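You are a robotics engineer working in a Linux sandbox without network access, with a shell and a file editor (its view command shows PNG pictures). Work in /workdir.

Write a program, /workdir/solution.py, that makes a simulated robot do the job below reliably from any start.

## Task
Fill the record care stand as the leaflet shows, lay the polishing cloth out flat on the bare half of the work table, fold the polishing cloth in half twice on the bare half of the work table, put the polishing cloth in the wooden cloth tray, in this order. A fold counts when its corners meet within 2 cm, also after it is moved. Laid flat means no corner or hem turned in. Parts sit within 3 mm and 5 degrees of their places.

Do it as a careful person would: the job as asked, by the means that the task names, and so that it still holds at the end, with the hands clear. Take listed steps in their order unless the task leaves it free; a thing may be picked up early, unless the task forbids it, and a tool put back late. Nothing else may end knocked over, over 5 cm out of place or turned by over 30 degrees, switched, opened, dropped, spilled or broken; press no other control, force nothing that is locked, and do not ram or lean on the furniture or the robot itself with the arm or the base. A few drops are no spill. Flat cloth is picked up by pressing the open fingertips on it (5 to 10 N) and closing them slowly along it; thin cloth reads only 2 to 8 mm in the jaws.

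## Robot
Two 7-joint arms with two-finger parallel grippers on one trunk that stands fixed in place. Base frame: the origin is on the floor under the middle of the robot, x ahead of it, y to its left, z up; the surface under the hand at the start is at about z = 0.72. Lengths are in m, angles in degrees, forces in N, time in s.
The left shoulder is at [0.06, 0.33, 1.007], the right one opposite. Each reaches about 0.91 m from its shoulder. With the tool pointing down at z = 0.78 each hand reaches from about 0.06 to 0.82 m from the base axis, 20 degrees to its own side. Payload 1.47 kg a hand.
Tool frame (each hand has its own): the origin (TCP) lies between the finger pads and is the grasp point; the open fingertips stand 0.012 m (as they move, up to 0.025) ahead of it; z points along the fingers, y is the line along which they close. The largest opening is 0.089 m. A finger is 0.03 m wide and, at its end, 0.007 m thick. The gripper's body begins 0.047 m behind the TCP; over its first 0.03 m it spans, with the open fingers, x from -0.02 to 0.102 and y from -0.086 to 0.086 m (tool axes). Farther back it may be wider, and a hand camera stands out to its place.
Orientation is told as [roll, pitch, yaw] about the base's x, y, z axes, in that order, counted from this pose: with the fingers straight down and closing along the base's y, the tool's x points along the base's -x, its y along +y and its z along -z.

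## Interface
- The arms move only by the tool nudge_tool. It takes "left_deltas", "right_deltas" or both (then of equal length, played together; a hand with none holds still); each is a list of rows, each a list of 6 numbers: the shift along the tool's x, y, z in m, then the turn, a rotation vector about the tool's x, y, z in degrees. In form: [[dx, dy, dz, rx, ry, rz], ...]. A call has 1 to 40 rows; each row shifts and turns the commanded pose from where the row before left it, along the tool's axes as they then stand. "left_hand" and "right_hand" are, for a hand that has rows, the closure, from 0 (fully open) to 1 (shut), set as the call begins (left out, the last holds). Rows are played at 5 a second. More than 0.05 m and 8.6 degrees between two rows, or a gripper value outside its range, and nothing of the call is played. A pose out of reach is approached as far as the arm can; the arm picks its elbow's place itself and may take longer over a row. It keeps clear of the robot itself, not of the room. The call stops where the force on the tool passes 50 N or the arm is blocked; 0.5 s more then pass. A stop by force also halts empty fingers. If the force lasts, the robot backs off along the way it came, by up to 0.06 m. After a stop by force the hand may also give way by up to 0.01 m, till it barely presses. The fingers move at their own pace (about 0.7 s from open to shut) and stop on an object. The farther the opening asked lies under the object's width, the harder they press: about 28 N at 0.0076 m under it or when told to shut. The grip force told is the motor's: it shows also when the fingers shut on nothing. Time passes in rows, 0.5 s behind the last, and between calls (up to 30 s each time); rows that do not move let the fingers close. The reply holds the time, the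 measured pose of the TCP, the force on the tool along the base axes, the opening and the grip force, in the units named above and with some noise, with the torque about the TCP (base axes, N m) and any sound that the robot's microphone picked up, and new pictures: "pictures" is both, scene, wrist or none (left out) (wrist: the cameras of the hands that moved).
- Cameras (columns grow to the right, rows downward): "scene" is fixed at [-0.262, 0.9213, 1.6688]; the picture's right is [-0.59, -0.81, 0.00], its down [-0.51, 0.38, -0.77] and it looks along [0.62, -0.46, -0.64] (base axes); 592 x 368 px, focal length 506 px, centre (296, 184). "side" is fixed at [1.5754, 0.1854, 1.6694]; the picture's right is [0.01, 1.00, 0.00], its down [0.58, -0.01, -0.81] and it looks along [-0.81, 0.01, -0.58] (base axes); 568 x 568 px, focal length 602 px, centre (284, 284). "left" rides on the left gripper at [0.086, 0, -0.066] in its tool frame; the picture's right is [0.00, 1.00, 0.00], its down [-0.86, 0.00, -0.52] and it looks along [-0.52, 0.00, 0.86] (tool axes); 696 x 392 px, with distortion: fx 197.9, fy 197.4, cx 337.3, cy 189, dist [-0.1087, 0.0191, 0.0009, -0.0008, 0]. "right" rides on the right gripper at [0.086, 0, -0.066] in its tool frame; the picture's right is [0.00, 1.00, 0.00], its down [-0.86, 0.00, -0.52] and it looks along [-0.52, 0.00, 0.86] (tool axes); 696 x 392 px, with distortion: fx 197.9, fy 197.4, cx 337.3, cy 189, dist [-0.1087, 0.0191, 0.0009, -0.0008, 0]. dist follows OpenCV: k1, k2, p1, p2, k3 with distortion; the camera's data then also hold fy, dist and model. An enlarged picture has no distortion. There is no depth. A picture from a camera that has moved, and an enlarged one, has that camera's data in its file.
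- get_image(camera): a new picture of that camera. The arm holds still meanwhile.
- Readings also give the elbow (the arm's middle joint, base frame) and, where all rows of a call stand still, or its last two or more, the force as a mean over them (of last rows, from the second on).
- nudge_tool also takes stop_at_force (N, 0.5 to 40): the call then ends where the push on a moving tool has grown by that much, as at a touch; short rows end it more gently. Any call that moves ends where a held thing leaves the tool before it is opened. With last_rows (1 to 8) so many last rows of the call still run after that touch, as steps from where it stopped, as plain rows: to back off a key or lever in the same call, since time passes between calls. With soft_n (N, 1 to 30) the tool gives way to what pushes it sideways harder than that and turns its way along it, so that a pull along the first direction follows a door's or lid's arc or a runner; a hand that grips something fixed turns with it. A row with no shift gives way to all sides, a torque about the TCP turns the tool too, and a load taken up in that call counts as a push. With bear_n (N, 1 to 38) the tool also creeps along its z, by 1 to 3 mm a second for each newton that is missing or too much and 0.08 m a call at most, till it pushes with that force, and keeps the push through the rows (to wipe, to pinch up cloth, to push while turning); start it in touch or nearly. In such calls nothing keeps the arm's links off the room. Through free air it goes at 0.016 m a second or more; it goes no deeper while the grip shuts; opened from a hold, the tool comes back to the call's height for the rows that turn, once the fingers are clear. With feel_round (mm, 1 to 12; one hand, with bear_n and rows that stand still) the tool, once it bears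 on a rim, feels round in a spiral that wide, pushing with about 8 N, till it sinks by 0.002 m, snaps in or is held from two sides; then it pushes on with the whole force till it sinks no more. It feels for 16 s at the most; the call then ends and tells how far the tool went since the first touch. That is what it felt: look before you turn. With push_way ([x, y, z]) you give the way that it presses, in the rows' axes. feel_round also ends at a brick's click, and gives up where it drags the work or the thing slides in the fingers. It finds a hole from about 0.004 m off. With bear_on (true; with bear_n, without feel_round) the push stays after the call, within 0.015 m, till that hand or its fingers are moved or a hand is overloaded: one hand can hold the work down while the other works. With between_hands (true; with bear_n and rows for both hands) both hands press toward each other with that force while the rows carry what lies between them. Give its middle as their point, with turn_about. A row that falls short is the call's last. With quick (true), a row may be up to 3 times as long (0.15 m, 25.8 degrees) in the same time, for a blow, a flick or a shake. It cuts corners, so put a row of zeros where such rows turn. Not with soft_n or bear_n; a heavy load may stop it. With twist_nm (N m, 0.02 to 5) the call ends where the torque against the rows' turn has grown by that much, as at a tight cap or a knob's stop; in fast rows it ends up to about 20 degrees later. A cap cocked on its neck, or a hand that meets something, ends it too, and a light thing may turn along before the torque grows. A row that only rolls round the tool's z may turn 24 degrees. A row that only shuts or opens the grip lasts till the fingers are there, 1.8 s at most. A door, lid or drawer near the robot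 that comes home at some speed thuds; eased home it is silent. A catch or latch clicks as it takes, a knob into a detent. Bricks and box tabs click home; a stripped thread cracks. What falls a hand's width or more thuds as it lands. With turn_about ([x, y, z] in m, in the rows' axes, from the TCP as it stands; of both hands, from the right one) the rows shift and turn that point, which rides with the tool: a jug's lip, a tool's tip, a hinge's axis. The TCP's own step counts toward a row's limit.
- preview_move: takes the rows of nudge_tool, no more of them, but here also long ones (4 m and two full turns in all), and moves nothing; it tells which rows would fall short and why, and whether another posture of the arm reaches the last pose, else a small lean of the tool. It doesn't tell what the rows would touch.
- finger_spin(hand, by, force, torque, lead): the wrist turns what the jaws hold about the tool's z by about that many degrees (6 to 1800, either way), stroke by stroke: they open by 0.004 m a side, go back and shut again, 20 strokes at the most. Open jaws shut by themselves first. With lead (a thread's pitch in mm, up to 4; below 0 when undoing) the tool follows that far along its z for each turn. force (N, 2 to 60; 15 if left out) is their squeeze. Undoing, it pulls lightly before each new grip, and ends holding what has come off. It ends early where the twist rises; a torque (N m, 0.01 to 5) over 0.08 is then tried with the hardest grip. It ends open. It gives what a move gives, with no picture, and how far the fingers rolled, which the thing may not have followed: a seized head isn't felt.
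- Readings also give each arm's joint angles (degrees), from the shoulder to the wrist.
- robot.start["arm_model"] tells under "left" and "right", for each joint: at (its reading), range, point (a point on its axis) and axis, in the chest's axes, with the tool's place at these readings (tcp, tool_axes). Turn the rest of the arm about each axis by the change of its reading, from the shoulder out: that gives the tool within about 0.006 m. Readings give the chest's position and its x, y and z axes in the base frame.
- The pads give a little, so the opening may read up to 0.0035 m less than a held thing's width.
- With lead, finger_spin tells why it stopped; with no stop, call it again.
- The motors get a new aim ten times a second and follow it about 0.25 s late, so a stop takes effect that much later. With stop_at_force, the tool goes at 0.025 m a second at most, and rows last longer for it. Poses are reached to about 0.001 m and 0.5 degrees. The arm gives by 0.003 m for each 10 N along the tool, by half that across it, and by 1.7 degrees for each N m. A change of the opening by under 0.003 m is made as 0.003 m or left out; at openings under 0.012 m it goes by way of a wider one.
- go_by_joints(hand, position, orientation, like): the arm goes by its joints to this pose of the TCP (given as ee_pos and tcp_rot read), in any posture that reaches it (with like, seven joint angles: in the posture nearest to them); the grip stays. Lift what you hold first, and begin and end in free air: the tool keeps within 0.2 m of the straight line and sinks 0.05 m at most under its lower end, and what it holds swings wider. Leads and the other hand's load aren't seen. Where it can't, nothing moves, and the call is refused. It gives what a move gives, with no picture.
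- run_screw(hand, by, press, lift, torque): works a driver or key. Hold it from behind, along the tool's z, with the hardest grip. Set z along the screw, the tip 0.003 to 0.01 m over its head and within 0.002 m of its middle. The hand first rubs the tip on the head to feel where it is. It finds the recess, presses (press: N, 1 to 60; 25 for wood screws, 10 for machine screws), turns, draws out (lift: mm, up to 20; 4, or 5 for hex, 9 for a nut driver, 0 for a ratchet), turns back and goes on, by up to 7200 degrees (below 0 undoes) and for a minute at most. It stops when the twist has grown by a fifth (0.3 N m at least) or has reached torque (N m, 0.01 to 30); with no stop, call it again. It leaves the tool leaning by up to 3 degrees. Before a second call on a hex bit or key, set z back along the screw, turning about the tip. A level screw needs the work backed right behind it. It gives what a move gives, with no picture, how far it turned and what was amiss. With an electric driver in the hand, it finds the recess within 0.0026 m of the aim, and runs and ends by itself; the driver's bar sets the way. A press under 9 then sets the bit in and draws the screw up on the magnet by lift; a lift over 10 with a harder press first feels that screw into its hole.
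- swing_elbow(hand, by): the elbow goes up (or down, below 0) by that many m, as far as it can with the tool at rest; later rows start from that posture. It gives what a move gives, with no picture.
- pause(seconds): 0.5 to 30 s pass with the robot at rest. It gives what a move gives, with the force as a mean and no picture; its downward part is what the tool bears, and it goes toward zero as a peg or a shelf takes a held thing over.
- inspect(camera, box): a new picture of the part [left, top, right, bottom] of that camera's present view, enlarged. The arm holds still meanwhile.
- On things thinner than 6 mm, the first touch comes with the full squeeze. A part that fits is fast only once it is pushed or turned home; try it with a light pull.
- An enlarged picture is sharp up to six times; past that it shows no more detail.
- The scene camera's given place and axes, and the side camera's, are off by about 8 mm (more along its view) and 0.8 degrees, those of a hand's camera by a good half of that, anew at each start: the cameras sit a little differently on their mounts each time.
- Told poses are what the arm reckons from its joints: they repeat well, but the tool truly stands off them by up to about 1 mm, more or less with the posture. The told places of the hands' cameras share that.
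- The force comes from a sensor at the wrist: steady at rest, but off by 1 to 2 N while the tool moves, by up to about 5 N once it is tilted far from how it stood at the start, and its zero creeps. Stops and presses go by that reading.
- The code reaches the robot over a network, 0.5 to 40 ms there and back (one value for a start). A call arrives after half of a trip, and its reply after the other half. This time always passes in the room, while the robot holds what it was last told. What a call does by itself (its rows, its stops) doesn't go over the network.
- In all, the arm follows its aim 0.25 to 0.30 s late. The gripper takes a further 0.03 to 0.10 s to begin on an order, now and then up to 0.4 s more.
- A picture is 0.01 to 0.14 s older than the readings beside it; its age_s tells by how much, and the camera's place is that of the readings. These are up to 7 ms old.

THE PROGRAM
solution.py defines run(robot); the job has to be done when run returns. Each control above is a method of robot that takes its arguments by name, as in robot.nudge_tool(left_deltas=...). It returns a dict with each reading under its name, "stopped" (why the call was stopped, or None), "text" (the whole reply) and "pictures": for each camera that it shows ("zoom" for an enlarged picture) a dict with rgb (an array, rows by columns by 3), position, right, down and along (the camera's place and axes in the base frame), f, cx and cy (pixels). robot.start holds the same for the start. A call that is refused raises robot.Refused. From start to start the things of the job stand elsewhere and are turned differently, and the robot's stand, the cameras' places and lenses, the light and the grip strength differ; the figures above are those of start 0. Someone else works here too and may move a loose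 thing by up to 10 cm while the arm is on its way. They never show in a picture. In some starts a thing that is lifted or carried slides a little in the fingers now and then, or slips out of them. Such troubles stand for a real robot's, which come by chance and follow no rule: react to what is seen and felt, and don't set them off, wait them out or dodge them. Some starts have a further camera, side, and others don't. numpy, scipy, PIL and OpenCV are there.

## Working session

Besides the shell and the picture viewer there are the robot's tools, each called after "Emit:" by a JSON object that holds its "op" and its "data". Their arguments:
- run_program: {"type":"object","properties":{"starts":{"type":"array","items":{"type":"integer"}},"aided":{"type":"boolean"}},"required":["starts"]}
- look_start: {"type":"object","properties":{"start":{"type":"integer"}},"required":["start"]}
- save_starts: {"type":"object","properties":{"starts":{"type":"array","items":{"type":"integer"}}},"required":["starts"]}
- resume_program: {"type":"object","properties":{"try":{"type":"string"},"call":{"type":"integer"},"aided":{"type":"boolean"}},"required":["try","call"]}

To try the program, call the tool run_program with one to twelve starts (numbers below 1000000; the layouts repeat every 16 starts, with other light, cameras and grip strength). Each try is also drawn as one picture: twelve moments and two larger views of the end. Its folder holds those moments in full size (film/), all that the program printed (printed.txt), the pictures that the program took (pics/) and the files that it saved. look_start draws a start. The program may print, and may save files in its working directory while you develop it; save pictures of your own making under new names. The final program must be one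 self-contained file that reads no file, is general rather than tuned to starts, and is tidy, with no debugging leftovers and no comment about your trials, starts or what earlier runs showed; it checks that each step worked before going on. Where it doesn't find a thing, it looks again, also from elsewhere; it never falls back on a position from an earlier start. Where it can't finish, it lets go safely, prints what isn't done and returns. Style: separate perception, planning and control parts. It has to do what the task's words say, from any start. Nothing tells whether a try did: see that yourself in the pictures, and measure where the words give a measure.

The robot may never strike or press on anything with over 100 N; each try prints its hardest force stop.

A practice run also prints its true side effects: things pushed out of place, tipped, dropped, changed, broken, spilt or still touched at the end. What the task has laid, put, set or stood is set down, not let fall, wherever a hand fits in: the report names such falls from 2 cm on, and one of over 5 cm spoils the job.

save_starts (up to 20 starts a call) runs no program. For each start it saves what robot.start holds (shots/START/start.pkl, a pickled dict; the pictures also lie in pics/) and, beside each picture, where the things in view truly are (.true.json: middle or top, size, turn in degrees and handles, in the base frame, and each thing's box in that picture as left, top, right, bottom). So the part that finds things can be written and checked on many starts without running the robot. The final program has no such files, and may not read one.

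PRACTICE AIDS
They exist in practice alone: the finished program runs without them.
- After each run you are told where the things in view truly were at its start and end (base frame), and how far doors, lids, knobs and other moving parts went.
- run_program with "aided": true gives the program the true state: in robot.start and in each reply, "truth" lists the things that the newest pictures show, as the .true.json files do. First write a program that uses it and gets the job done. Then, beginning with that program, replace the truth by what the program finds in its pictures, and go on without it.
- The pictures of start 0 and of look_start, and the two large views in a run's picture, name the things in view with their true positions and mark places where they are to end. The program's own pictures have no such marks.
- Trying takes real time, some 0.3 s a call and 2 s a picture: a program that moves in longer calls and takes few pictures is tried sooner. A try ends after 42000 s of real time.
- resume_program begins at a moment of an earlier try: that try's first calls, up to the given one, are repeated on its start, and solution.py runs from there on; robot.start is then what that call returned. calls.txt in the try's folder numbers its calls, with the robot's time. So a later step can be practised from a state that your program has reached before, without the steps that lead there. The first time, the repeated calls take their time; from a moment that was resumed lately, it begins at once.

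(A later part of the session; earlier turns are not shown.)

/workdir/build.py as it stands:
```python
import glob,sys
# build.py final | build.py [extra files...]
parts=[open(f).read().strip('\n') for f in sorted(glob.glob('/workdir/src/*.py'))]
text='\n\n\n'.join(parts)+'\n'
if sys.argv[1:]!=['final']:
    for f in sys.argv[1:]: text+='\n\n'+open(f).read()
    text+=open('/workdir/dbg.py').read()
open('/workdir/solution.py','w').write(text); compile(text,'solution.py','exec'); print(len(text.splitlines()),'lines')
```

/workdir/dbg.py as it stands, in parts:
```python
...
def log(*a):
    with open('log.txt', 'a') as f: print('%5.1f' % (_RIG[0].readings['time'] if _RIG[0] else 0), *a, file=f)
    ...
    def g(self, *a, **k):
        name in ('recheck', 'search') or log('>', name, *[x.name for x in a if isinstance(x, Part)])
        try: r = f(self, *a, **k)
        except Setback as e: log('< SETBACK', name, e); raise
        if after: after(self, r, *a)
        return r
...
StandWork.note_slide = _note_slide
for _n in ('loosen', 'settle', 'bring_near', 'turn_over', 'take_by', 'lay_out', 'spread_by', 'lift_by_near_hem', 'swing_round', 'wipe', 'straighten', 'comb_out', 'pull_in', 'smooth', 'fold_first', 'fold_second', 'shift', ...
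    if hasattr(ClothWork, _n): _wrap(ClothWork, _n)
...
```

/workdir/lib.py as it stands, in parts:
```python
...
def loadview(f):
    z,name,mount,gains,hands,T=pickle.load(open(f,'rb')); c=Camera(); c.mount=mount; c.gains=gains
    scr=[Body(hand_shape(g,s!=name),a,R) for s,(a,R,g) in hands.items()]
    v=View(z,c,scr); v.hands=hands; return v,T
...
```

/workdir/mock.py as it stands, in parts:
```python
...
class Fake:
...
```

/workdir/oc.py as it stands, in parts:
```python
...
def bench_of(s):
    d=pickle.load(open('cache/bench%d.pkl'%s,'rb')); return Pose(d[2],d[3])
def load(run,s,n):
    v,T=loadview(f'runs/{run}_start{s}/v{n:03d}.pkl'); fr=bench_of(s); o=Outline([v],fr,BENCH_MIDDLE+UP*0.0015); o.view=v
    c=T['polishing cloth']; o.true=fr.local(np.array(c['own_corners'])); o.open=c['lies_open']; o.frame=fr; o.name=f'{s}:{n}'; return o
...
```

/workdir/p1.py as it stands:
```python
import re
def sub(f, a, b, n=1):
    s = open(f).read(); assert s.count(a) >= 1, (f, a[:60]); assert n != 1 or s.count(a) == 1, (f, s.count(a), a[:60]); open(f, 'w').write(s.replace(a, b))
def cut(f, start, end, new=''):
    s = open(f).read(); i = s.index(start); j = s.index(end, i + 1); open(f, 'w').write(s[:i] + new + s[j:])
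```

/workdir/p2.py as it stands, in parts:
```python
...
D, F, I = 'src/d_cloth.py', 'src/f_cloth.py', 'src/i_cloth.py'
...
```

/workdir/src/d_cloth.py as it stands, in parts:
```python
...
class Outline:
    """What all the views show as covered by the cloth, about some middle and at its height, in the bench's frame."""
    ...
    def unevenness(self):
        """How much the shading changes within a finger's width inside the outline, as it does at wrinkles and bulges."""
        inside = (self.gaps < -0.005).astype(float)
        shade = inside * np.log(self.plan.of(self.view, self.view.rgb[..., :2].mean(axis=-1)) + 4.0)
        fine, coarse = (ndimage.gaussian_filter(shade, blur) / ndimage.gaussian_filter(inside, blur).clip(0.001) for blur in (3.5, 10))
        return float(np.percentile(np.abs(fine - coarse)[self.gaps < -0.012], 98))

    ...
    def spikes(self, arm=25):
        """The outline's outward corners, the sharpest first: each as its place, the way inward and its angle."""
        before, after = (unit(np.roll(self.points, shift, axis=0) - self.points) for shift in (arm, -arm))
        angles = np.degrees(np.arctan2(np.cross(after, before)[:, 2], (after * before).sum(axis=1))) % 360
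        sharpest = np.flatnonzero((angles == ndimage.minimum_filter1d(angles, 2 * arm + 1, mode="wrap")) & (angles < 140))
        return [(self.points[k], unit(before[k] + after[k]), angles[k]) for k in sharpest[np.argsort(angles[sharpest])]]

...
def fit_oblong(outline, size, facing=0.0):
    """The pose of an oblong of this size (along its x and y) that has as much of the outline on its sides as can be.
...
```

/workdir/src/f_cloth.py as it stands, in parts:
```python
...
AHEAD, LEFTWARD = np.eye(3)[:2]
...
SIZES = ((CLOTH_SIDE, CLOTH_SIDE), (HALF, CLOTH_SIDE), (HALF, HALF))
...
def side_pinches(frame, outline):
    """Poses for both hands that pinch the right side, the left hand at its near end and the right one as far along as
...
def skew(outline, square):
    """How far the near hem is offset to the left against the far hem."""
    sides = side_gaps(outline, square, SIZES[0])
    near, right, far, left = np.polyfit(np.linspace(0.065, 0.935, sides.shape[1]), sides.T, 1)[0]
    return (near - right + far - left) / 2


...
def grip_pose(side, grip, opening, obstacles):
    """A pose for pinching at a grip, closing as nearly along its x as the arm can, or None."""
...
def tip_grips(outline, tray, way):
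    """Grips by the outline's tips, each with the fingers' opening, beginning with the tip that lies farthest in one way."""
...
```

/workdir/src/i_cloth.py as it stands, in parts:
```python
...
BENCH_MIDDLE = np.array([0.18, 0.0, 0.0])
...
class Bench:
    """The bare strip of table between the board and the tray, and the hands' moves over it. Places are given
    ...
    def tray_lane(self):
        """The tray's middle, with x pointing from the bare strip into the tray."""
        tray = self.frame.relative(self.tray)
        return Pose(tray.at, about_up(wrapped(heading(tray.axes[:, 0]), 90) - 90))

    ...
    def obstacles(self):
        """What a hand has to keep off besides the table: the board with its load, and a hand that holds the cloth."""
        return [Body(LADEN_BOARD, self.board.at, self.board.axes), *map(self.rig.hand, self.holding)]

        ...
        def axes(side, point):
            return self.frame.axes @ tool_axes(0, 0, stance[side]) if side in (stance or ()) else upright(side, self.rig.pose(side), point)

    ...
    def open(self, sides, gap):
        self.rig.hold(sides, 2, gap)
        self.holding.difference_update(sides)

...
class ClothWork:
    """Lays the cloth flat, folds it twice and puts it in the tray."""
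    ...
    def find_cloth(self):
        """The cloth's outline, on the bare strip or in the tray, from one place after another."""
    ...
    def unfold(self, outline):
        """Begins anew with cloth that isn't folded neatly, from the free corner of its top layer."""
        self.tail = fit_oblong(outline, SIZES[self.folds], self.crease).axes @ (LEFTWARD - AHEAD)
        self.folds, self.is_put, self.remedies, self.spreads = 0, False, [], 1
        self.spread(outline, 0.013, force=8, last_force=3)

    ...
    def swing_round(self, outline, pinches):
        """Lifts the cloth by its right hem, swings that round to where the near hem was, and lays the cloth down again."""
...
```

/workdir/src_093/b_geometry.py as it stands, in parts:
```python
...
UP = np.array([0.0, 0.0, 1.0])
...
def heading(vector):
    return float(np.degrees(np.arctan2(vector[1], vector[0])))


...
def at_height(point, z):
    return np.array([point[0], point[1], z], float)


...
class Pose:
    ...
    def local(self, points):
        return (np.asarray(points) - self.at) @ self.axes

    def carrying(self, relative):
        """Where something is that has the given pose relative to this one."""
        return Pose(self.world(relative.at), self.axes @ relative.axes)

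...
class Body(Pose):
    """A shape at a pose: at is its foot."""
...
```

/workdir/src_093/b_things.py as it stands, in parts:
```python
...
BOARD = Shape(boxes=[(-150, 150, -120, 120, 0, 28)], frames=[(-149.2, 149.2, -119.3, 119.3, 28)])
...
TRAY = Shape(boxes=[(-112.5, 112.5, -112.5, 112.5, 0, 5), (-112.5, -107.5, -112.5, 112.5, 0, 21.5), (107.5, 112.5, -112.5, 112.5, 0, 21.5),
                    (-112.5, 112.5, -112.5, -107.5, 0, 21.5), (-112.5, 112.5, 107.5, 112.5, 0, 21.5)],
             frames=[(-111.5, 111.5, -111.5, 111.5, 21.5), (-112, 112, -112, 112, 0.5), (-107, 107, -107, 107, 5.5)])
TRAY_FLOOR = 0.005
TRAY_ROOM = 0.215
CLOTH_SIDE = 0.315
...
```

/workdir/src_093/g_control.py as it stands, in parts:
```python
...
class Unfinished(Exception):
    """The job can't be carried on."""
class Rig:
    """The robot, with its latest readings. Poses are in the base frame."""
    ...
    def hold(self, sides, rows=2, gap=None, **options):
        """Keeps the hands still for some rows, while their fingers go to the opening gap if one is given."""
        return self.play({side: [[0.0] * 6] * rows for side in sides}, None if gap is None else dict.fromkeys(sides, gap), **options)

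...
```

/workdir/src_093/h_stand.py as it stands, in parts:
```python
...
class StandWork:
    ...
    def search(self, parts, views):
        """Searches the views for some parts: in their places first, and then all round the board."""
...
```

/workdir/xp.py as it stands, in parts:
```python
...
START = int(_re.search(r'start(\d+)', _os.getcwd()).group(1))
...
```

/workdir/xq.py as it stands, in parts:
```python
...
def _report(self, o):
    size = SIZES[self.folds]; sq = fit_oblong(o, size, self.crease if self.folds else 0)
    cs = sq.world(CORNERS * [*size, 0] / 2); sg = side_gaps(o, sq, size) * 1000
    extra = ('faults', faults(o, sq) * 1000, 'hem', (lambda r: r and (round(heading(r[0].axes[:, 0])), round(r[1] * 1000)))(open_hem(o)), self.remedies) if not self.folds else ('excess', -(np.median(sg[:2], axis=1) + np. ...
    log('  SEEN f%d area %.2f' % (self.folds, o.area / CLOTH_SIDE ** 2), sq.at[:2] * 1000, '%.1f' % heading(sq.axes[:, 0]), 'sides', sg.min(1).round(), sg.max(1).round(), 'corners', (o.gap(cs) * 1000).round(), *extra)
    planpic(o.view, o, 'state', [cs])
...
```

```bash
cd /workdir && cat > e2.py <<'EOF'
CAP = 690
_T00 = [None]
_tns0 = ClothWork.take_next_step
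def _capped(self):
    if _T00[0] is None: _T00[0] = self.rig.time
    if self.rig.time - _T00[0] > CAP + (0, 90, 140)[self.folds]: self.report(self.find_cloth()); raise Unfinished('dev time cap')
    return _tns0(self)
ClothWork.take_next_step = _capped
FORCE = {52: 'swing', 41: 'swing', 39: 'swing', 48: 'swing', 42: 'fold', 43: 'fold', 50: 'fold', 56: 'fold', 44: 'shift', 62: 'shift', 47: 'tray', 65: 'tray'}.get(START)
_FORCED = []
def _force(kind):
    if FORCE == kind and not _FORCED and (kind == 'swing' or _RIG[0].time - _T00[0] < 560):
        _FORCED.append(1); log('  > FORCED'); return True
_lit = lies_in_tray
def lies_in_tray(o, t):
    r = _lit(o, t)
    if r: log('  > INTRAY')
    return r and not _force('tray')
_ff = ClothWork.fold_first
def _ff2(self, o, p):
    side = side_pinches(self.bench.frame, o)
    if side and 'swing' not in self.remedies and _force('swing'):
        self.remedies.append('swing'); self.swing_round(o, side)
    else: _ff(self, o, p)
ClothWork.fold_first = _ff2
_g2 = ClothWork.go_on_folded_twice
def _g22(self, o):
    if _force('fold'): self.unfold(o)
    else: _g2(self, o)
ClothWork.go_on_folded_twice = _g22
_pa = ClothWork.put_away
def _pa2(self, o, p):
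    if _force('shift'): self.unfold(o)
    else: _pa(self, o, p)
ClothWork.put_away = _pa2
_uf = ClothWork.unfold
def _uf2(self, o):
    _FORCED.append(1); _uf(self, o)
ClothWork.unfold = _uf2
EOF
python - <<'EOF'
from p1 import *
sub('dbg.py',"for _n in ('loosen', ","for _n in ('unfold', 'loosen', ")
sub('xq.py',"self.remedies) if not self.folds else ('excess', -(np.median(sg[:2], axis=1) + np.median(sg[2:], axis=1)))","self.remedies, 'skew %.1f' % (1000 * skew(o, sq))) if not self.folds else ('excess', -(np.median(sg[:2], axis=1) + np.median(sg[2:], axis=1)), 'uneven %.3f' % o.unevenness())")
EOF
cat oc.py; python build.py xp.py xq.py e2.py
```

```text
# offline outlines: states(run) -> list of (start, call, kind, Outline, true corners, open)
from lib import *
def bench_of(s):
    d=pickle.load(open('cache/bench%d.pkl'%s,'rb')); return Pose(d[2],d[3])
def load(run,s,n):
    v,T=loadview(f'runs/{run}_start{s}/v{n:03d}.pkl'); fr=bench_of(s); o=Outline([v],fr,BENCH_MIDDLE+UP*0.0015); o.view=v
    c=T['polishing cloth']; o.true=fr.local(np.array(c['own_corners'])); o.open=c['lies_open']; o.frame=fr; o.name=f'{s}:{n}'; return o
def listing(run,kind):
    import re
    return [(int(re.search(r'start(\d+)',f).group(1)),int(re.search(r'/s(\d+)_',f).group(1))) for f in sorted(glob.glob(f'runs/{run}_start*/s*_{kind}.png'))]
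def pic(o,dots=(),lines=(),k=0.55,text=''):
    im=o.plan.of(o.view,o.view.rgb)[...,::-1].astype(np.uint8)[::-1,::-1].copy(); n=len(im)-1
    U=lambda p:tuple(n-int(round(x)) for x in ((np.asarray(p)-o.middle-o.plan.cells[0,0])/o.plan.step)[1::-1])
    for p in dots: cv2.drawMarker(im,U(p),(255,255,0),cv2.MARKER_CROSS,11,2)
    for a,b in lines: cv2.line(im,U(a),U(b),(0,0,255),3)
    for i,p in enumerate(o.true): cv2.circle(im,U(p),4,(255,0,0),2)
    im=cv2.resize(im[170:-180,120:-120],None,fx=k,fy=k,interpolation=cv2.INTER_AREA); cv2.putText(im,o.name+' '+text,(3,11),0,.4,(255,255,255),1); return im
2594 lines
```

```bash
cd /workdir && cat > mock2.py <<'EOF'
# dry run of the state machine on saved outlines
from mock import *
import re,sys,traceback
run=sys.argv[1]
for d in sorted(glob.glob('runs/%s_start*'%run)):
    s=int(d.split('start')[1]); n=0; out=[]
    for l in open(d+'/log.txt'):
        m=re.search(r' #(\d+)',l)
        if m: n=int(m.group(1))
        m=re.search(r'SEEN f(\d)',l)
        if not m: continue
        k=int(m.group(1))
        v,T=loadview(f'{d}/v{n:03d}.pkl'); fr=bench_of(s); D=pickle.load(open('cache/bench%d.pkl'%s,'rb'))
        f=Fake(); rig=Rig(f); rig.look=lambda *a:None
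        b=Bench(rig,Body(BOARD,D[0],D[1])); b.frame=fr; b.tray=Body(TRAY,D[4],D[5])
        c=ClothWork(rig,b); b.bear=lambda sides,force:rig.hold(sides,2); c.report=c.peek=c.note=lambda *a:None
        o=Outline([v],fr,BENCH_MIDDLE+UP*(0.0015+0.0025*k))
        if o.area<0.005 or (k==0 and o.area<0.8*CLOTH_SIDE**2): continue
        c.folds=k; c.observe=c.observe_held=lambda *a:o; calls=[]
        for nm in ('unfold','flatten','swing_round','fold_first','straighten','fold_second','shift','settle','put_away'):
            def w(*a,nm=nm,g=getattr(c,nm)):
                calls.append(nm); return g(*a)
            setattr(c,nm,w)
        if k==1 and abs(np.ptp(o.points[:,0]))>0.25: c.crease=-90
        try:
            (c.go_on_unfolded,c.go_on_folded_once,c.go_on_folded_twice)[k](o)
            if k==2: c.folds=2; c.unfold(o)
        except Setback as e: calls.append('!'+str(e)[:15])
        except Exception: traceback.print_exc()
        out.append('%d:%s'%(n,'+'.join(calls)))
    print(s,*out)
EOF
python lib.py; time python mock2.py 093
```

```text
1 371:flatten
13 197:flatten 216:fold_first 234:shift 242:fold_second 276:settle+unfold 292:settle+unfold 301:settle+unfold 317:unfold+!the cloth is ou
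18 173:flatten 194:fold_first 214:shift 222:fold_second 257:settle+unfold 273:settle+unfold 282:settle+unfold 298:unfold+!the cloth is ou
25 243:flatten 263:flatten 274:flatten 322:swing_round 342:shift 350:straighten 358:shift 366:fold_second 399:unfold+unfold 418:unfold+unfold 427:unfold+unfold 443:unfold+unfold
29 205:flatten 238:fold_first 258:shift 266:fold_second 298:settle+unfold 314:settle+unfold 323:settle+unfold 339:unfold+unfold
3 244:flatten 277:fold_first 296:shift 305:fold_second 335:settle+unfold 351:settle+unfold 360:settle+unfold 376:unfold+!the cloth is ou
30 234:fold_first 254:shift 262:fold_second 295:settle+unfold 311:settle+unfold 320:settle+unfold 336:unfold+!the cloth is ou
32 92:flatten 111:fold_first 131:shift 139:fold_second 169:settle+unfold 188:unfold+unfold 197:unfold+unfold
4 196:flatten 240:swing_round 260:shift 268:fold_second 303:unfold+unfold 319:unfold+unfold 328:unfold+unfold 344:unfold+unfold
5 88:fold_first 107:shift 115:fold_second 149:settle+unfold 165:settle+unfold 174:settle+unfold 190:settle+unfold
6 184:flatten 229:fold_first 249:shift 257:straighten 265:shift 273:fold_second 306:settle+unfold 322:settle+unfold 331:settle+unfold 347:unfold+!the cloth is ou
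8 179:fold_first 198:shift 206:shift 214:fold_second 264:unfold+unfold 280:unfold+unfold
real	0m51.480s
user	0m47.234s
sys	0m0.724s
```

```bash
cd /workdir && cat > t.py <<'EOF'
from mock import *
for s,n in [(13,317),(18,298),(3,376),(30,336),(6,347),(5,190),(29,339)]:
    v,T=loadview(f'runs/093_start{s}/v{n:03d}.pkl'); fr=bench_of(s); D=pickle.load(open('cache/bench%d.pkl'%s,'rb'))
    f=Fake(); rig=Rig(f); b=Bench(rig,Body(BOARD,D[0],D[1])); b.frame=fr; b.tray=Body(TRAY,D[4],D[5]); t=b.tray_lane()
    o=Outline([v],fr,at_height(t.at,TRAY_FLOOR)+UP*0.0065)
    tail=fit_oblong(o,SIZES[2],heading(t.axes[:,0])).axes@(LEFTWARD-AHEAD)
    print(s,round(o.area/CLOTH_SIDE**2,2),t.at.round(3),round(heading(t.axes[:,0])),TRAY_ROOM,tail.round(2),[((t.local(g.at)*1000).round()[:2],op,grip_pose('right',fr.carrying(g),op,b.obstacles()) is not None) for g,op in tip_grips(o,t,tail)],[round(a) for _,_,a in o.spikes()])
EOF
python t.py
```

```text
13 0.27 [ 0.14 -0.33  0.  ] -88 0.215 [0.93 1.07 0.  ] [(array([-51.,  51.]), 0.038, True), (array([-42.,  42.]), 0.05, True), (array([-50., -58.]), 0.038, True), (array([-42., -49.]), 0.05, True), (array([57., 53.]), 0.038, True), (array([49., 45.]), 0.05, True), (array([ 59., -53.]), 0.038, True), (array([ 51., -45.]), 0.05, True)] [102, 105, 111, 121]
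18 0.26 [ 0.13 -0.34  0.  ] -89 0.215 [0.97 1.03 0.  ] [(array([-49.,  50.]), 0.038, True), (array([-40.,  42.]), 0.05, True), (array([-48., -56.]), 0.038, True), (array([-39., -47.]), 0.05, True), (array([59., 50.]), 0.038, True), (array([51., 41.]), 0.05, True), (array([ 61., -52.]), 0.038, True), (array([ 52., -44.]), 0.05, True)] [97, 98, 100, 108]
3 0.26 [ 0.15 -0.34  0.  ] -90 0.215 [0.99 1.01 0.  ] [(array([-47.,  44.]), 0.038, True), (array([-39.,  35.]), 0.05, True), (array([60., 44.]), 0.038, True), (array([51., 35.]), 0.05, True), (array([-48., -64.]), 0.038, True), (array([-40., -55.]), 0.05, True), (array([ 61., -61.]), 0.038, True), (array([ 52., -53.]), 0.05, True)] [100, 101, 103, 115]
30 0.26 [ 0.15 -0.34  0.  ] -97 0.215 [1.11 0.88 0.  ] [(array([-51.,  49.]), 0.038, True), (array([-43.,  40.]), 0.05, True), (array([-53., -54.]), 0.038, True), (array([-45., -46.]), 0.05, True), (array([54., 51.]), 0.038, True), (array([45., 42.]), 0.05, True), (array([ 54., -52.]), 0.038, True), (array([ 46., -44.]), 0.05, True)] [92, 95, 97, 102]
6 0.26 [ 0.14 -0.35  0.  ] -86 0.215 [0.93 1.06 0.  ] [(array([-49.,  51.]), 0.038, True), (array([-41.,  43.]), 0.05, True), (array([-52., -54.]), 0.038, True), (array([-43., -45.]), 0.05, True), (array([57., 49.]), 0.038, True), (array([48., 41.]), 0.05, True), (array([ 56., -53.]), 0.038, True), (array([ 48., -45.]), 0.05, True)] [92, 97, 97, 99]
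5 0.26 [ 0.13 -0.32  0.  ] -92 0.215 [1.03 0.97 0.  ] [(array([-51.,  51.]), 0.038, True), (array([-42.,  42.]), 0.05, True), (array([-51., -54.]), 0.038, True), (array([-43., -45.]), 0.05, True), (array([56., 51.]), 0.038, True), (array([48., 42.]), 0.05, True), (array([ 56., -53.]), 0.038, True), (array([ 47., -44.]), 0.05, True)] [93, 98, 100, 102]
29 0.26 [ 0.14 -0.33  0.  ] -88 0.215 [0.92 1.08 0.  ] [(array([-55.,  48.]), 0.038, True), (array([-46.,  40.]), 0.05, True), (array([52., 51.]), 0.038, True), (array([44., 42.]), 0.05, True), (array([-52., -60.]), 0.038, True), (array([-44., -51.]), 0.05, True), (array([ 57., -52.]), 0.038, True), (array([ 48., -44.]), 0.05, True)] [100, 102, 105, 109]
```

```bash
cd /workdir && rm -f STOPFILE && python build.py xp.py xq.py e2.py && rm -rf src_094 && cp -r src src_094 && df -h /workdir | tail -1
```

```text
2594 lines
/dev/vda        252G  8.0G   74G  10% /
```

Emit:
{"op": "run_program", "data": {"starts": [52,41,39,48,42,43,50,56,44,62,47,65], "aided": true}}

```text
start 52: the program ran to its end; ended at 995 s after 533 calls; force stops 0; side effects: none; picture: runs/094_start52/film.png
truly, at the start (base frame, m): record wash bottle middle [0.58, 0.465, 0.8], turned -90.0 degrees; stylus fluid vial middle [0.5, 0.285, 0.78], turned -90.0 degrees; record weight middle [0.575, 0.38, 0.766], turned -90.0 degrees; single adaptor middle [0.498, 0.346, 0.754], turned -90.0 degrees; velvet record brush middle [0.497, 0.446, 0.763], turned -86.0 degrees; bubble level middle [0.57, 0.295, 0.757], turned -90.0 degrees; polishing cloth middle [0.604, 0.085, 0.742], its own corners [[0.624, 0.063, 0.721], [0.686, 0.018, 0.725], [0.6, 0.124, 0.721], [0.498, 0.106, 0.721]], 21% lying open; bare half of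 the work table top [0.7, 0.31, 0.72], turned -90.0 degrees; tray top [0.576, -0.257, 0.725], turned -91.0 degrees; wooden cloth tray middle [0.576, -0.257, 0.731], turned -91.0 degrees; cream care board middle [0.615, 0.38, 0.734], turned -90.0 degrees
truly, at the end (base frame, m): record wash bottle middle [0.727, 0.458, 0.808], turned -90.0 degrees; stylus fluid vial middle [0.727, 0.406, 0.788], turned -89.0 degrees; record weight middle [0.722, 0.306, 0.774], turned -89.0 degrees; single adaptor middle [0.671, 0.354, 0.762], turned -92.0 degrees; velvet record brush middle [0.669, 0.436, 0.771], turned -90.0 degrees; bubble level middle [0.668, 0.297, 0.765], turned -90.0 degrees; polishing cloth middle [0.592, 0.071, 0.722], its own corners [[0.448, -0.097, 0.723], [0.747, -0.054, 0.735], [0.733, 0.232, 0.723], [0.425, 0.209, 0.721]], 96% lying open; bare half of the work table top [0.7, 0.31, 0.72], turned -90.0 degrees; tray top [0.576, -0.257, 0.725], turned -91.0 degrees; wooden cloth tray middle [0.576, -0.257, 0.731], turned -91.0 degrees
truly, parts that move: badge die slide slides from 0 (shut) to 100 (open) mm: 0 at the start, 0 to 0 on the way, 0 at the end; badge press plunger slides from 0 (shut) to 31 (open) mm: -0 at the start, -0 to -0 on the way, -0 at the end
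Not done: laying the polishing cloth flat, folding it twice, putting it in its tray. Stopped because dev time cap.

start 41: the program ran to its end; ended at 1011 s after 548 calls; force stops 0; side effects: none; picture: runs/094_start41/film.png
truly, at the start (base frame, m): record wash bottle middle [0.53, 0.465, 0.8], turned -90.0 degrees; stylus fluid vial middle [0.45, 0.285, 0.78], turned -90.0 degrees; record weight middle [0.525, 0.38, 0.766], turned -90.0 degrees; single adaptor middle [0.448, 0.346, 0.754], turned -90.0 degrees; velvet record brush middle [0.447, 0.446, 0.763], turned -86.0 degrees; bubble level middle [0.52, 0.295, 0.757], turned -90.0 degrees; polishing cloth middle [0.554, 0.084, 0.742], its own corners [[0.574, 0.063, 0.721], [0.636, 0.018, 0.725], [0.55, 0.124, 0.721], [0.448, 0.106, 0.721]], 21% lying open; bare half of the work table top [0.65, 0.31, 0.72], turned -90.0 degrees; tray top [0.507, -0.275, 0.725], turned -88.0 degrees; cream care board middle [0.565, 0.38, 0.734], turned -90.0 degrees; record care stand middle [0.65, 0.38, 0.76], turned -90.0 degrees
truly, at the end (base frame, m): record wash bottle middle [0.678, 0.461, 0.808], turned -90.0 degrees; stylus fluid vial middle [0.678, 0.408, 0.788], turned -90.0 degrees; record weight middle [0.672, 0.308, 0.774], turned -90.0 degrees; single adaptor middle [0.622, 0.356, 0.762], turned -90.0 degrees; velvet record brush middle [0.619, 0.437, 0.771], turned -90.0 degrees; bubble level middle [0.618, 0.298, 0.765], turned -90.0 degrees; polishing cloth middle [0.557, 0.058, 0.722], its own corners [[0.389, -0.086, 0.723], [0.425, 0.228, 0.721], [0.707, 0.189, 0.721], [0.699, -0.077, 0.721]], 91% lying open; bare half of the work table top [0.65, 0.31, 0.72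], turned -90.0 degrees; tray top [0.507, -0.275, 0.725], turned -88.0 degrees; wooden cloth tray middle [0.507, -0.275, 0.731], turned -88.0 degrees; cream care board middle [0.565, 0.38, 0.734], turned -90.0 degrees
truly, parts that move: badge die slide slides from 0 (shut) to 100 (open) mm: 0 at the start, 0 to 0 on the way, 0 at the end; badge press plunger slides from 0 (shut) to 31 (open) mm: -0 at the start, -0 to -0 on the way, -0 at the end
Not done: laying the polishing cloth flat, folding it twice, putting it in its tray. Stopped because dev time cap.

start 39: the program ran to its end; ended at 989 s after 507 calls; force stops 0; side effects: none; picture: runs/094_start39/film.png
truly, at the start (base frame, m): record wash bottle middle [0.63, 0.515, 0.8], turned -90.0 degrees; stylus fluid vial middle [0.55, 0.335, 0.78], turned -90.0 degrees; record weight middle [0.625, 0.43, 0.766], turned -90.0 degrees; single adaptor middle [0.548, 0.396, 0.754], turned -90.0 degrees; velvet record brush middle [0.547, 0.496, 0.763], turned -86.0 degrees; bubble level middle [0.62, 0.345, 0.757], turned -90.0 degrees; polishing cloth middle [0.654, 0.134, 0.742], its own corners [[0.674, 0.113, 0.721], [0.736, 0.068, 0.725], [0.65, 0.174, 0.721], [0.549, 0.156, 0.721]], 21% lying open; bare half of the work table top [0.75, 0.36, 0.72], turned -90.0 degrees; tray top [0.622, -0.26, 0.725], turned -89.0 degrees; cream care board middle [0.665, 0.43, 0.734], turned -90.0 degrees; record care stand middle [0.75, 0.43, 0.76], turned -90.0 degrees
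truly, at the end (base frame, m): record wash bottle middle [0.777, 0.51, 0.808], turned -87.0 degrees; stylus fluid vial middle [0.777, 0.458, 0.788], turned -89.0 degrees; record weight middle [0.773, 0.359, 0.774], turned -90.0 degrees; single adaptor middle [0.722, 0.405, 0.762], turned -90.0 degrees; velvet record brush middle [0.719, 0.487, 0.771], turned -90.0 degrees; bubble level middle [0.719, 0.35, 0.765], turned -90.0 degrees; polishing cloth middle [0.609, -0.074, 0.734], its own corners [[0.605, -0.086, 0.736], [0.585, -0.042, 0.721], [0.618, -0.057, 0.742], [0.583, 0.005, 0.732]], 21% lying open; bare half of the work table top [0.75, 0.36, 0.72], turned -90.0 degrees; tray top [0.622, -0.26, 0.725], turned -89.0 degrees; wooden cloth tray middle [0.622, -0.26, 0.731], turned -89.0 degrees
truly, parts that move: badge die slide slides from 0 (shut) to 100 (open) mm: 0 at the start, 0 to 0 on the way, 0 at the end; badge press plunger slides from 0 (shut) to 31 (open) mm: -0 at the start, -0 to -0 on the way, -0 at the end
Not done: laying the polishing cloth flat, folding it twice, putting it in its tray. Stopped because dev time cap.

start 48: the program ran to its end; ended at 909 s after 476 calls; force stops 0; side effects: none; picture: runs/094_start48/film.png
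truly, at the start (base frame, m): record wash bottle middle [0.53, 0.615, 0.8], turned -90.0 degrees; stylus fluid vial middle [0.45, 0.435, 0.78], turned -90.0 degrees; record weight middle [0.525, 0.53, 0.766], turned -90.0 degrees; single adaptor middle [0.448, 0.496, 0.754], turned -90.0 degrees; velvet record brush middle [0.447, 0.596, 0.763], turned -86.0 degrees; bubble level middle [0.52, 0.445, 0.757], turned -90.0 degrees; polishing cloth middle [0.554, 0.234, 0.742], its own corners [[0.574, 0.213, 0.721], [0.636, 0.168, 0.725], [0.55, 0.274, 0.721], [0.449, 0.256, 0.721]], 21% lying open; bare half of the work table top [0.65, 0.46, 0.72], turned -90.0 degrees; tray top [0.518, -0.177, 0.725], turned -98.0 degrees; wooden cloth tray middle [0.518, -0.177, 0.731], turned -98.0 degrees; cream care board middle [0.565, 0.53, 0.734], turned -90.0 degrees; record care stand middle [0.65, 0.53, 0.76], turned -90.0 degrees
truly, at the end (base frame, m): record wash bottle middle [0.678, 0.609, 0.808], turned -89.0 degrees; stylus fluid vial middle [0.679, 0.557, 0.788], turned -90.0 degrees; record weight middle [0.673, 0.458, 0.774], turned -90.0 degrees; single adaptor middle [0.623, 0.506, 0.762], turned -90.0 degrees; velvet record brush middle [0.619, 0.586, 0.771], turned -90.0 degrees; bubble level middle [0.618, 0.45, 0.765], turned -83.0 degrees; polishing cloth middle [0.649, 0.164, 0.725], its own corners [[0.692, 0.314, 0.746], [0.649, 0.289, 0.723], [0.638, 0.057, 0.762], [0.68, 0.024, 0.749]], 39% lying open; bare half of the work table top [0.65, 0.46, 0.72], turned -90.0 degrees; tray top [0.518, -0.177, 0.725], turned -98.0 degrees; cream care board middle [0.565, 0.53, 0.734], turned -90.0 degrees; wooden cloth tray middle [0.518, -0.177, 0.731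], turned -98.0 degrees; record care stand middle [0.65, 0.53, 0.76], turned -90.0 degrees
truly, parts that move: badge die slide slides from 0 (shut) to 100 (open) mm: 0 at the start, 0 to 0 on the way, 0 at the end; badge press plunger slides from 0 (shut) to 31 (open) mm: -0 at the start, -0 to -0 on the way, -0 at the end
Not done: laying the polishing cloth flat, folding it twice, putting it in its tray. Stopped because dev time cap.

start 42: the program ran to its end; ended at 1035 s after 569 calls; force stops 0; side effects: none; picture: runs/094_start42/film.png
truly, at the start (base frame, m): record wash bottle middle [0.53, 0.465, 0.8], turned -90.0 degrees; stylus fluid vial middle [0.45, 0.285, 0.78], turned -90.0 degrees; record weight middle [0.525, 0.38, 0.766], turned -90.0 degrees; single adaptor middle [0.448, 0.346, 0.754], turned -90.0 degrees; velvet record brush middle [0.447, 0.446, 0.763], turned -86.0 degrees; bubble level middle [0.52, 0.295, 0.757], turned -90.0 degrees; polishing cloth middle [0.554, 0.084, 0.742], its own corners [[0.574, 0.063, 0.721], [0.636, 0.018, 0.725], [0.55, 0.124, 0.721], [0.448, 0.106, 0.721]], 21% lying open; bare half of the work table top [0.65, 0.31, 0.72], turned -90.0 degrees; tray top [0.525, -0.285, 0.725], turned -90.0 degrees; cream care board middle [0.565, 0.38, 0.734], turned -90.0 degrees; record care stand middle [0.65, 0.38, 0.76], turned -90.0 degrees
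truly, at the end (base frame, m): record wash bottle middle [0.679, 0.459, 0.808], turned -90.0 degrees; stylus fluid vial middle [0.679, 0.407, 0.788], turned -90.0 degrees; record weight middle [0.673, 0.308, 0.774], turned -91.0 degrees; single adaptor middle [0.622, 0.355, 0.762], turned -91.0 degrees; velvet record brush middle [0.62, 0.436, 0.771], turned -90.0 degrees; bubble level middle [0.618, 0.3, 0.765], turned -89.0 degrees; polishing cloth middle [0.524, -0.279, 0.728], its own corners [[0.596, -0.204, 0.733], [0.594, -0.204, 0.726], [0.597, -0.203, 0.726], [0.596, -0.205, 0.731]], 26% lying open; bare half of the work table top [0.65, 0.31, 0.72], turned -90.0 degrees; tray top [0.525, -0.285, 0.725], turned -90.0 degrees; wooden cloth tray middle [0.525, -0.285, 0.731], turned -90.0 degrees; cream care board middle [0.565, 0.38, 0.734], turned -90.0 degrees
truly, parts that move: badge die slide slides from 0 (shut) to 100 (open) mm: 0 at the start, 0 to 0 on the way, 0 at the end; badge press plunger slides from 0 (shut) to 31 (open) mm: -0 at the start, -0 to -0 on the way, -0 at the end; fuzz pedal foot switch slides from 0 (shut) to 3 (open) mm: -0 at the start, -0 to -0 on the way, -0 at the end
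Not done: putting it in its tray. Stopped because dev time cap.

start 43: the program ran to its end; ended at 336 s after 179 calls; force stops 0; side effects: none; picture: runs/094_start43/film.png
truly, at the start (base frame, m): record wash bottle middle [0.63, 0.515, 0.8], turned -90.0 degrees; stylus fluid vial middle [0.55, 0.335, 0.78], turned -90.0 degrees; record weight middle [0.625, 0.43, 0.766], turned -90.0 degrees; single adaptor middle [0.548, 0.396, 0.754], turned -90.0 degrees; velvet record brush middle [0.547, 0.496, 0.763], turned -86.0 degrees; bubble level middle [0.62, 0.345, 0.757], turned -90.0 degrees; polishing cloth middle [0.654, 0.135, 0.742], its own corners [[0.674, 0.113, 0.721], [0.736, 0.068, 0.725], [0.65, 0.174, 0.721], [0.548, 0.156, 0.721]], 21% lying open; bare half of the work table top [0.75, 0.36, 0.72], turned -90.0 degrees; tray top [0.605, -0.217, 0.725], turned -92.0 degrees; cream care board middle [0.665, 0.43, 0.734], turned -90.0 degrees; record care stand middle [0.75, 0.43, 0.76], turned -90.0 degrees; wooden cloth tray middle [0.605, -0.217, 0.731], turned -92.0 degrees
truly, at the end (base frame, m): record wash bottle middle [0.778, 0.509, 0.808], turned -90.0 degrees; stylus fluid vial middle [0.778, 0.458, 0.788], turned -90.0 degrees; record weight middle [0.772, 0.358, 0.774], turned -90.0 degrees; single adaptor middle [0.722, 0.406, 0.762], turned -90.0 degrees; velvet record brush middle [0.719, 0.486, 0.771], turned -90.0 degrees; bubble level middle [0.623, 0.346, 0.757], turned -90.0 degrees; polishing cloth middle [0.654, 0.135, 0.742], its own corners [[0.674, 0.113, 0.721], [0.736, 0.068, 0.725], [0.65, 0.174, 0.721], [0.548, 0.156, 0.721]], 21% lying open; bare half of the work table top [0.75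, 0.36, 0.72], turned -90.0 degrees; tray top [0.605, -0.217, 0.725], turned -92.0 degrees; cream care board middle [0.665, 0.43, 0.734], turned -90.0 degrees; record care stand middle [0.75, 0.43, 0.76], turned -90.0 degrees; leaflet middle [0.939, 0.29, 0.853], turned -92.0 degrees; wooden cloth tray middle [0.605, -0.217, 0.731], turned -92.0 degrees
Not done: filling the record care stand, laying the polishing cloth flat, folding it twice, putting it in its tray. Stopped because the stand isn't where it was.

start 50: the program ran to its end; ended at 956 s after 510 calls; force stops 1, the hardest at 54 N; side effects: none; picture: runs/094_start50/film.png
truly, at the start (base frame, m): record wash bottle middle [0.58, 0.515, 0.8], turned -90.0 degrees; stylus fluid vial middle [0.5, 0.335, 0.78], turned -90.0 degrees; record weight middle [0.575, 0.43, 0.766], turned -90.0 degrees; single adaptor middle [0.498, 0.396, 0.754], turned -90.0 degrees; velvet record brush middle [0.497, 0.496, 0.763], turned -86.0 degrees; bubble level middle [0.57, 0.345, 0.757], turned -90.0 degrees; polishing cloth middle [0.604, 0.134, 0.742], its own corners [[0.624, 0.113, 0.721], [0.686, 0.068, 0.725], [0.6, 0.174, 0.721], [0.499, 0.156, 0.721]], 21% lying open; bare half of the work table top [0.7, 0.36, 0.72], turned -90.0 degrees; tray top [0.553, -0.254, 0.725], turned -89.0 degrees; cream care board middle [0.615, 0.43, 0.734], turned -90.0 degrees; record care stand middle [0.7, 0.43, 0.76], turned -90.0 degrees
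truly, at the end (base frame, m): record wash bottle middle [0.729, 0.51, 0.808], turned -90.0 degrees; stylus fluid vial middle [0.728, 0.457, 0.788], turned -90.0 degrees; record weight middle [0.723, 0.358, 0.774], turned -90.0 degrees; single adaptor middle [0.672, 0.406, 0.762], turned -90.0 degrees; velvet record brush middle [0.669, 0.487, 0.771], turned -90.0 degrees; bubble level middle [0.669, 0.349, 0.765], turned -89.0 degrees; polishing cloth middle [0.601, 0.083, 0.722], its own corners [[0.757, -0.074, 0.728], [0.445, -0.072, 0.721], [0.445, 0.241, 0.721], [0.755, 0.228, 0.721]], 99% lying open; bare half of the work table top [0.7, 0.36, 0.72], turned -90.0 degrees; tray top [0.553, -0.254, 0.725], turned -89.0 degrees; wooden cloth tray middle [0.553, -0.254, 0.731], turned -89.0 degrees; cream care board middle [0.615, 0.43, 0.734], turned -90.0 degrees
truly, parts that move: badge die slide slides from 0 (shut) to 100 (open) mm: 0 at the start, 0 to 0 on the way, 0 at the end; badge press plunger slides from 0 (shut) to 31 (open) mm: -0 at the start, -0 to -0 on the way, -0 at the end
Not done: laying the polishing cloth flat, folding it twice, putting it in its tray. Stopped because dev time cap.

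start 56: the program ran to its end; ended at 862 s after 466 calls; force stops 0; side effects: none; picture: runs/094_start56/film.png
truly, at the start (base frame, m): record wash bottle middle [0.53, 0.565, 0.8], turned -90.0 degrees; stylus fluid vial middle [0.45, 0.385, 0.78], turned -90.0 degrees; record weight middle [0.525, 0.48, 0.766], turned -90.0 degrees; single adaptor middle [0.448, 0.446, 0.754], turned -90.0 degrees; velvet record brush middle [0.447, 0.546, 0.763], turned -86.0 degrees; bubble level middle [0.52, 0.395, 0.757], turned -90.0 degrees; polishing cloth middle [0.554, 0.184, 0.742], its own corners [[0.574, 0.163, 0.721], [0.636, 0.118, 0.725], [0.55, 0.224, 0.721], [0.449, 0.206, 0.721]], 21% lying open; bare half of the work table top [0.65, 0.41, 0.72], turned -90.0 degrees; tray top [0.509, -0.18, 0.725], turned -92.0 degrees; cream care board middle [0.565, 0.48, 0.734], turned -90.0 degrees; record care stand middle [0.65, 0.48, 0.76], turned -90.0 degrees; wooden cloth tray middle [0.509, -0.18, 0.731], turned -92.0 degrees
truly, at the end (base frame, m): record wash bottle middle [0.678, 0.56, 0.808], turned -90.0 degrees; stylus fluid vial middle [0.678, 0.508, 0.788], turned -90.0 degrees; record weight middle [0.673, 0.408, 0.774], turned -90.0 degrees; single adaptor middle [0.622, 0.455, 0.762], turned -90.0 degrees; velvet record brush middle [0.619, 0.536, 0.771], turned -90.0 degrees; bubble level middle [0.618, 0.399, 0.765], turned -90.0 degrees; polishing cloth middle [0.51, -0.179, 0.728], its own corners [[0.587, -0.105, 0.732], [0.58, -0.105, 0.726], [0.583, -0.105, 0.727], [0.586, -0.105, 0.728]], 27% lying open; bare half of the work table top [0.65, 0.41, 0.72], turned -90.0 degrees; tray top [0.509, -0.18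, 0.725], turned -92.0 degrees; cream care board middle [0.565, 0.48, 0.734], turned -90.0 degrees; wooden cloth tray middle [0.509, -0.18, 0.731], turned -92.0 degrees; record care stand middle [0.65, 0.48, 0.76], turned -90.0 degrees
truly, parts that move: badge die slide slides from 0 (shut) to 100 (open) mm: 0 at the start, 0 to 0 on the way, 0 at the end; badge press plunger slides from 0 (shut) to 31 (open) mm: -0 at the start, -0 to -0 on the way, -0 at the end
Done: the stand is filled, and the cloth lies folded twice in its tray.

start 44: the program ran to its end; ended at 881 s after 485 calls; force stops 0; side effects: none; picture: runs/094_start44/film.png
truly, at the start (base frame, m): record wash bottle middle [0.63, 0.515, 0.8], turned -90.0 degrees; stylus fluid vial middle [0.55, 0.335, 0.78], turned -90.0 degrees; record weight middle [0.625, 0.43, 0.766], turned -90.0 degrees; single adaptor middle [0.548, 0.396, 0.754], turned -90.0 degrees; velvet record brush middle [0.547, 0.496, 0.763], turned -86.0 degrees; bubble level middle [0.62, 0.345, 0.757], turned -90.0 degrees; polishing cloth middle [0.654, 0.134, 0.742], its own corners [[0.674, 0.113, 0.721], [0.736, 0.068, 0.725], [0.65, 0.174, 0.721], [0.549, 0.156, 0.721]], 21% lying open; bare half of the work table top [0.75, 0.36, 0.72], turned -90.0 degrees; tray top [0.619, -0.26, 0.725], turned -96.0 degrees; cream care board middle [0.665, 0.43, 0.734], turned -90.0 degrees; wooden cloth tray middle [0.619, -0.26, 0.731], turned -96.0 degrees
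truly, at the end (base frame, m): record wash bottle middle [0.777, 0.509, 0.808], turned -90.0 degrees; stylus fluid vial middle [0.779, 0.458, 0.788], turned -90.0 degrees; record weight middle [0.773, 0.357, 0.774], turned -90.0 degrees; single adaptor middle [0.723, 0.406, 0.762], turned -90.0 degrees; velvet record brush middle [0.72, 0.487, 0.771], turned -90.0 degrees; bubble level middle [0.718, 0.349, 0.765], turned -90.0 degrees; polishing cloth middle [0.753, 0.13, 0.726], its own corners [[0.695, 0.313, 0.722], [0.656, 0.17, 0.729], [0.777, -0.1, 0.733], [0.659, 0.161, 0.732]], 37% lying open; bare half of the work table top [0.75, 0.36, 0.72], turned -90.0 degrees; tray top [0.619, -0.26, 0.725], turned -96.0 degrees; wooden cloth tray middle [0.619, -0.26, 0.731], turned -96.0 degrees
truly, parts that move: badge die slide slides from 0 (shut) to 100 (open) mm: 0 at the start, 0 to 0 on the way, 0 at the end; badge press plunger slides from 0 (shut) to 31 (open) mm: -0 at the start, -0 to -0 on the way, -0 at the end
Not done: laying the polishing cloth flat, folding it twice, putting it in its tray. Stopped because dev time cap.

start 62: the program ran to its end; ended at 1026 s after 566 calls; force stops 0; side effects: none; picture: runs/094_start62/film.png
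truly, at the start (base frame, m): record wash bottle middle [0.48, 0.615, 0.8], turned -90.0 degrees; stylus fluid vial middle [0.4, 0.435, 0.78], turned -90.0 degrees; record weight middle [0.475, 0.53, 0.766], turned -90.0 degrees; single adaptor middle [0.398, 0.496, 0.754], turned -90.0 degrees; velvet record brush middle [0.397, 0.596, 0.763], turned -86.0 degrees; bubble level middle [0.47, 0.445, 0.757], turned -90.0 degrees; polishing cloth middle [0.504, 0.234, 0.742], its own corners [[0.524, 0.213, 0.721], [0.586, 0.168, 0.725], [0.5, 0.274, 0.721], [0.399, 0.256, 0.721]], 21% lying open; bare half of the work table top [0.6, 0.46, 0.72], turned -90.0 degrees; tray top [0.468, -0.134, 0.725], turned -97.0 degrees; wooden cloth tray middle [0.468, -0.134, 0.731], turned -97.0 degrees; cream care board middle [0.515, 0.53, 0.734], turned -90.0 degrees; record care stand middle [0.6, 0.53, 0.76], turned -90.0 degrees
truly, at the end (base frame, m): record wash bottle middle [0.628, 0.611, 0.808], turned -90.0 degrees; stylus fluid vial middle [0.628, 0.558, 0.788], turned -90.0 degrees; record weight middle [0.622, 0.458, 0.774], turned -90.0 degrees; single adaptor middle [0.572, 0.505, 0.762], turned -90.0 degrees; velvet record brush middle [0.569, 0.586, 0.771], turned -89.0 degrees; bubble level middle [0.568, 0.448, 0.765], turned -90.0 degrees; polishing cloth middle [0.499, 0.092, 0.723], its own corners [[0.576, 0.165, 0.721], [0.587, 0.15, 0.722], [0.586, 0.155, 0.721], [0.572, 0.149, 0.721]], 26% lying open; bare half of the work table top [0.6, 0.46, 0.72], turned -90.0 degrees; tray top [0.468, -0.134, 0.725], turned -97.0 degrees; cream care board middle [0.515, 0.53, 0.734], turned -90.0 degrees; record care stand middle [0.6, 0.53, 0.76], turned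 -90.0 degrees; wooden cloth tray middle [0.468, -0.134, 0.731], turned -97.0 degrees
truly, parts that move: badge die slide slides from 0 (shut) to 100 (open) mm: 0 at the start, 0 to 0 on the way, 0 at the end; badge press plunger slides from 0 (shut) to 31 (open) mm: -0 at the start, -0 to -0 on the way, -0 at the end
Not done: putting it in its tray. Stopped because dev time cap.

start 47: the program ran to its end; ended at 898 s after 493 calls; force stops 0; side effects: none; picture: runs/094_start47/film.png
truly, at the start (base frame, m): record wash bottle middle [0.63, 0.465, 0.8], turned -90.0 degrees; stylus fluid vial middle [0.55, 0.285, 0.78], turned -90.0 degrees; record weight middle [0.625, 0.38, 0.766], turned -90.0 degrees; single adaptor middle [0.548, 0.346, 0.754], turned -90.0 degrees; velvet record brush middle [0.547, 0.446, 0.763], turned -86.0 degrees; bubble level middle [0.62, 0.295, 0.757], turned -90.0 degrees; polishing cloth middle [0.654, 0.085, 0.742], its own corners [[0.674, 0.063, 0.721], [0.736, 0.018, 0.725], [0.65, 0.124, 0.721], [0.548, 0.106, 0.721]], 21% lying open; bare half of the work table top [0.75, 0.31, 0.72], turned -90.0 degrees; tray top [0.609, -0.284, 0.725], turned -94.0 degrees; cream care board middle [0.665, 0.38, 0.734], turned -90.0 degrees; wooden cloth tray middle [0.609, -0.284, 0.731], turned -94.0 degrees; record care stand middle [0.75, 0.38, 0.76], turned -90.0 degrees
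truly, at the end (base frame, m): record wash bottle middle [0.778, 0.46, 0.808], turned -90.0 degrees; stylus fluid vial middle [0.778, 0.407, 0.788], turned -90.0 degrees; record weight middle [0.772, 0.307, 0.774], turned -90.0 degrees; single adaptor middle [0.723, 0.356, 0.762], turned -91.0 degrees; velvet record brush middle [0.718, 0.437, 0.771], turned -90.0 degrees; bubble level middle [0.718, 0.299, 0.765], turned -88.0 degrees; polishing cloth middle [0.646, 0.045, 0.721], its own corners [[0.812, 0.193, 0.725], [0.793, -0.114, 0.721], [0.484, -0.104, 0.721], [0.497, 0.209, 0.721]], 100% lying open; bare half of the work table top [0.75, 0.31, 0.72], turned -90.0 degrees; tray top [0.609, -0.284, 0.725], turned -94.0 degrees; wooden cloth tray middle [0.609, -0.284, 0.731], turned -94.0 degrees
truly, parts that move: badge die slide slides from 0 (shut) to 100 (open) mm: 0 at the start, 0 to 0 on the way, 0 at the end; badge press plunger slides from 0 (shut) to 31 (open) mm: -0 at the start, -0 to -0 on the way, -0 at the end
Not done: laying the polishing cloth flat, folding it twice, putting it in its tray. Stopped because dev time cap.

start 65: the program ran to its end; ended at 892 s after 469 calls; force stops 0; side effects: none; picture: runs/094_start65/film.png
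truly, at the start (base frame, m): record wash bottle middle [0.63, 0.465, 0.8], turned -90.0 degrees; stylus fluid vial middle [0.55, 0.285, 0.78], turned -90.0 degrees; record weight middle [0.625, 0.38, 0.766], turned -90.0 degrees; single adaptor middle [0.548, 0.346, 0.754], turned -90.0 degrees; velvet record brush middle [0.547, 0.446, 0.763], turned -86.0 degrees; bubble level middle [0.62, 0.295, 0.757], turned -90.0 degrees; polishing cloth middle [0.654, 0.084, 0.742], its own corners [[0.674, 0.063, 0.721], [0.736, 0.018, 0.725], [0.65, 0.124, 0.721], [0.548, 0.106, 0.721]], 21% lying open; bare half of the work table top [0.75, 0.31, 0.72], turned -90.0 degrees; tray top [0.616, -0.298, 0.725], turned -94.0 degrees; cream care board middle [0.665, 0.38, 0.734], turned -90.0 degrees; record care stand middle [0.75, 0.38, 0.76], turned -90.0 degrees; wooden cloth tray middle [0.616, -0.298, 0.731], turned -94.0 degrees
truly, at the end (base frame, m): record wash bottle middle [0.778, 0.459, 0.808], turned -90.0 degrees; stylus fluid vial middle [0.778, 0.408, 0.788], turned -90.0 degrees; record weight middle [0.773, 0.307, 0.774], turned -91.0 degrees; single adaptor middle [0.722, 0.356, 0.762], turned -90.0 degrees; velvet record brush middle [0.719, 0.436, 0.771], turned -90.0 degrees; bubble level middle [0.718, 0.299, 0.765], turned -90.0 degrees; polishing cloth middle [0.617, -0.019, 0.74], its own corners [[0.68, -0.01, 0.724], [0.583, 0.056, 0.729], [0.677, -0.059, 0.721], [0.692, -0.104, 0.722]], 26% lying open; bare half of the work table top [0.75, 0.31, 0.72], turned -90.0 degrees; tray top [0.616, -0.298, 0.725], turned -94.0 degrees; wooden cloth tray middle [0.616, -0.298, 0.731], turned -94.0 degrees
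truly, parts that move: badge die slide slides from 0 (shut) to 100 (open) mm: 0 at the start, 0 to 0 on the way, 0 at the end; badge press plunger slides from 0 (shut) to 31 (open) mm: -0 at the start, -0 to -0 on the way, -0 at the end
Not done: laying the polishing cloth flat, folding it twice, putting it in its tray. Stopped because dev time cap.
```

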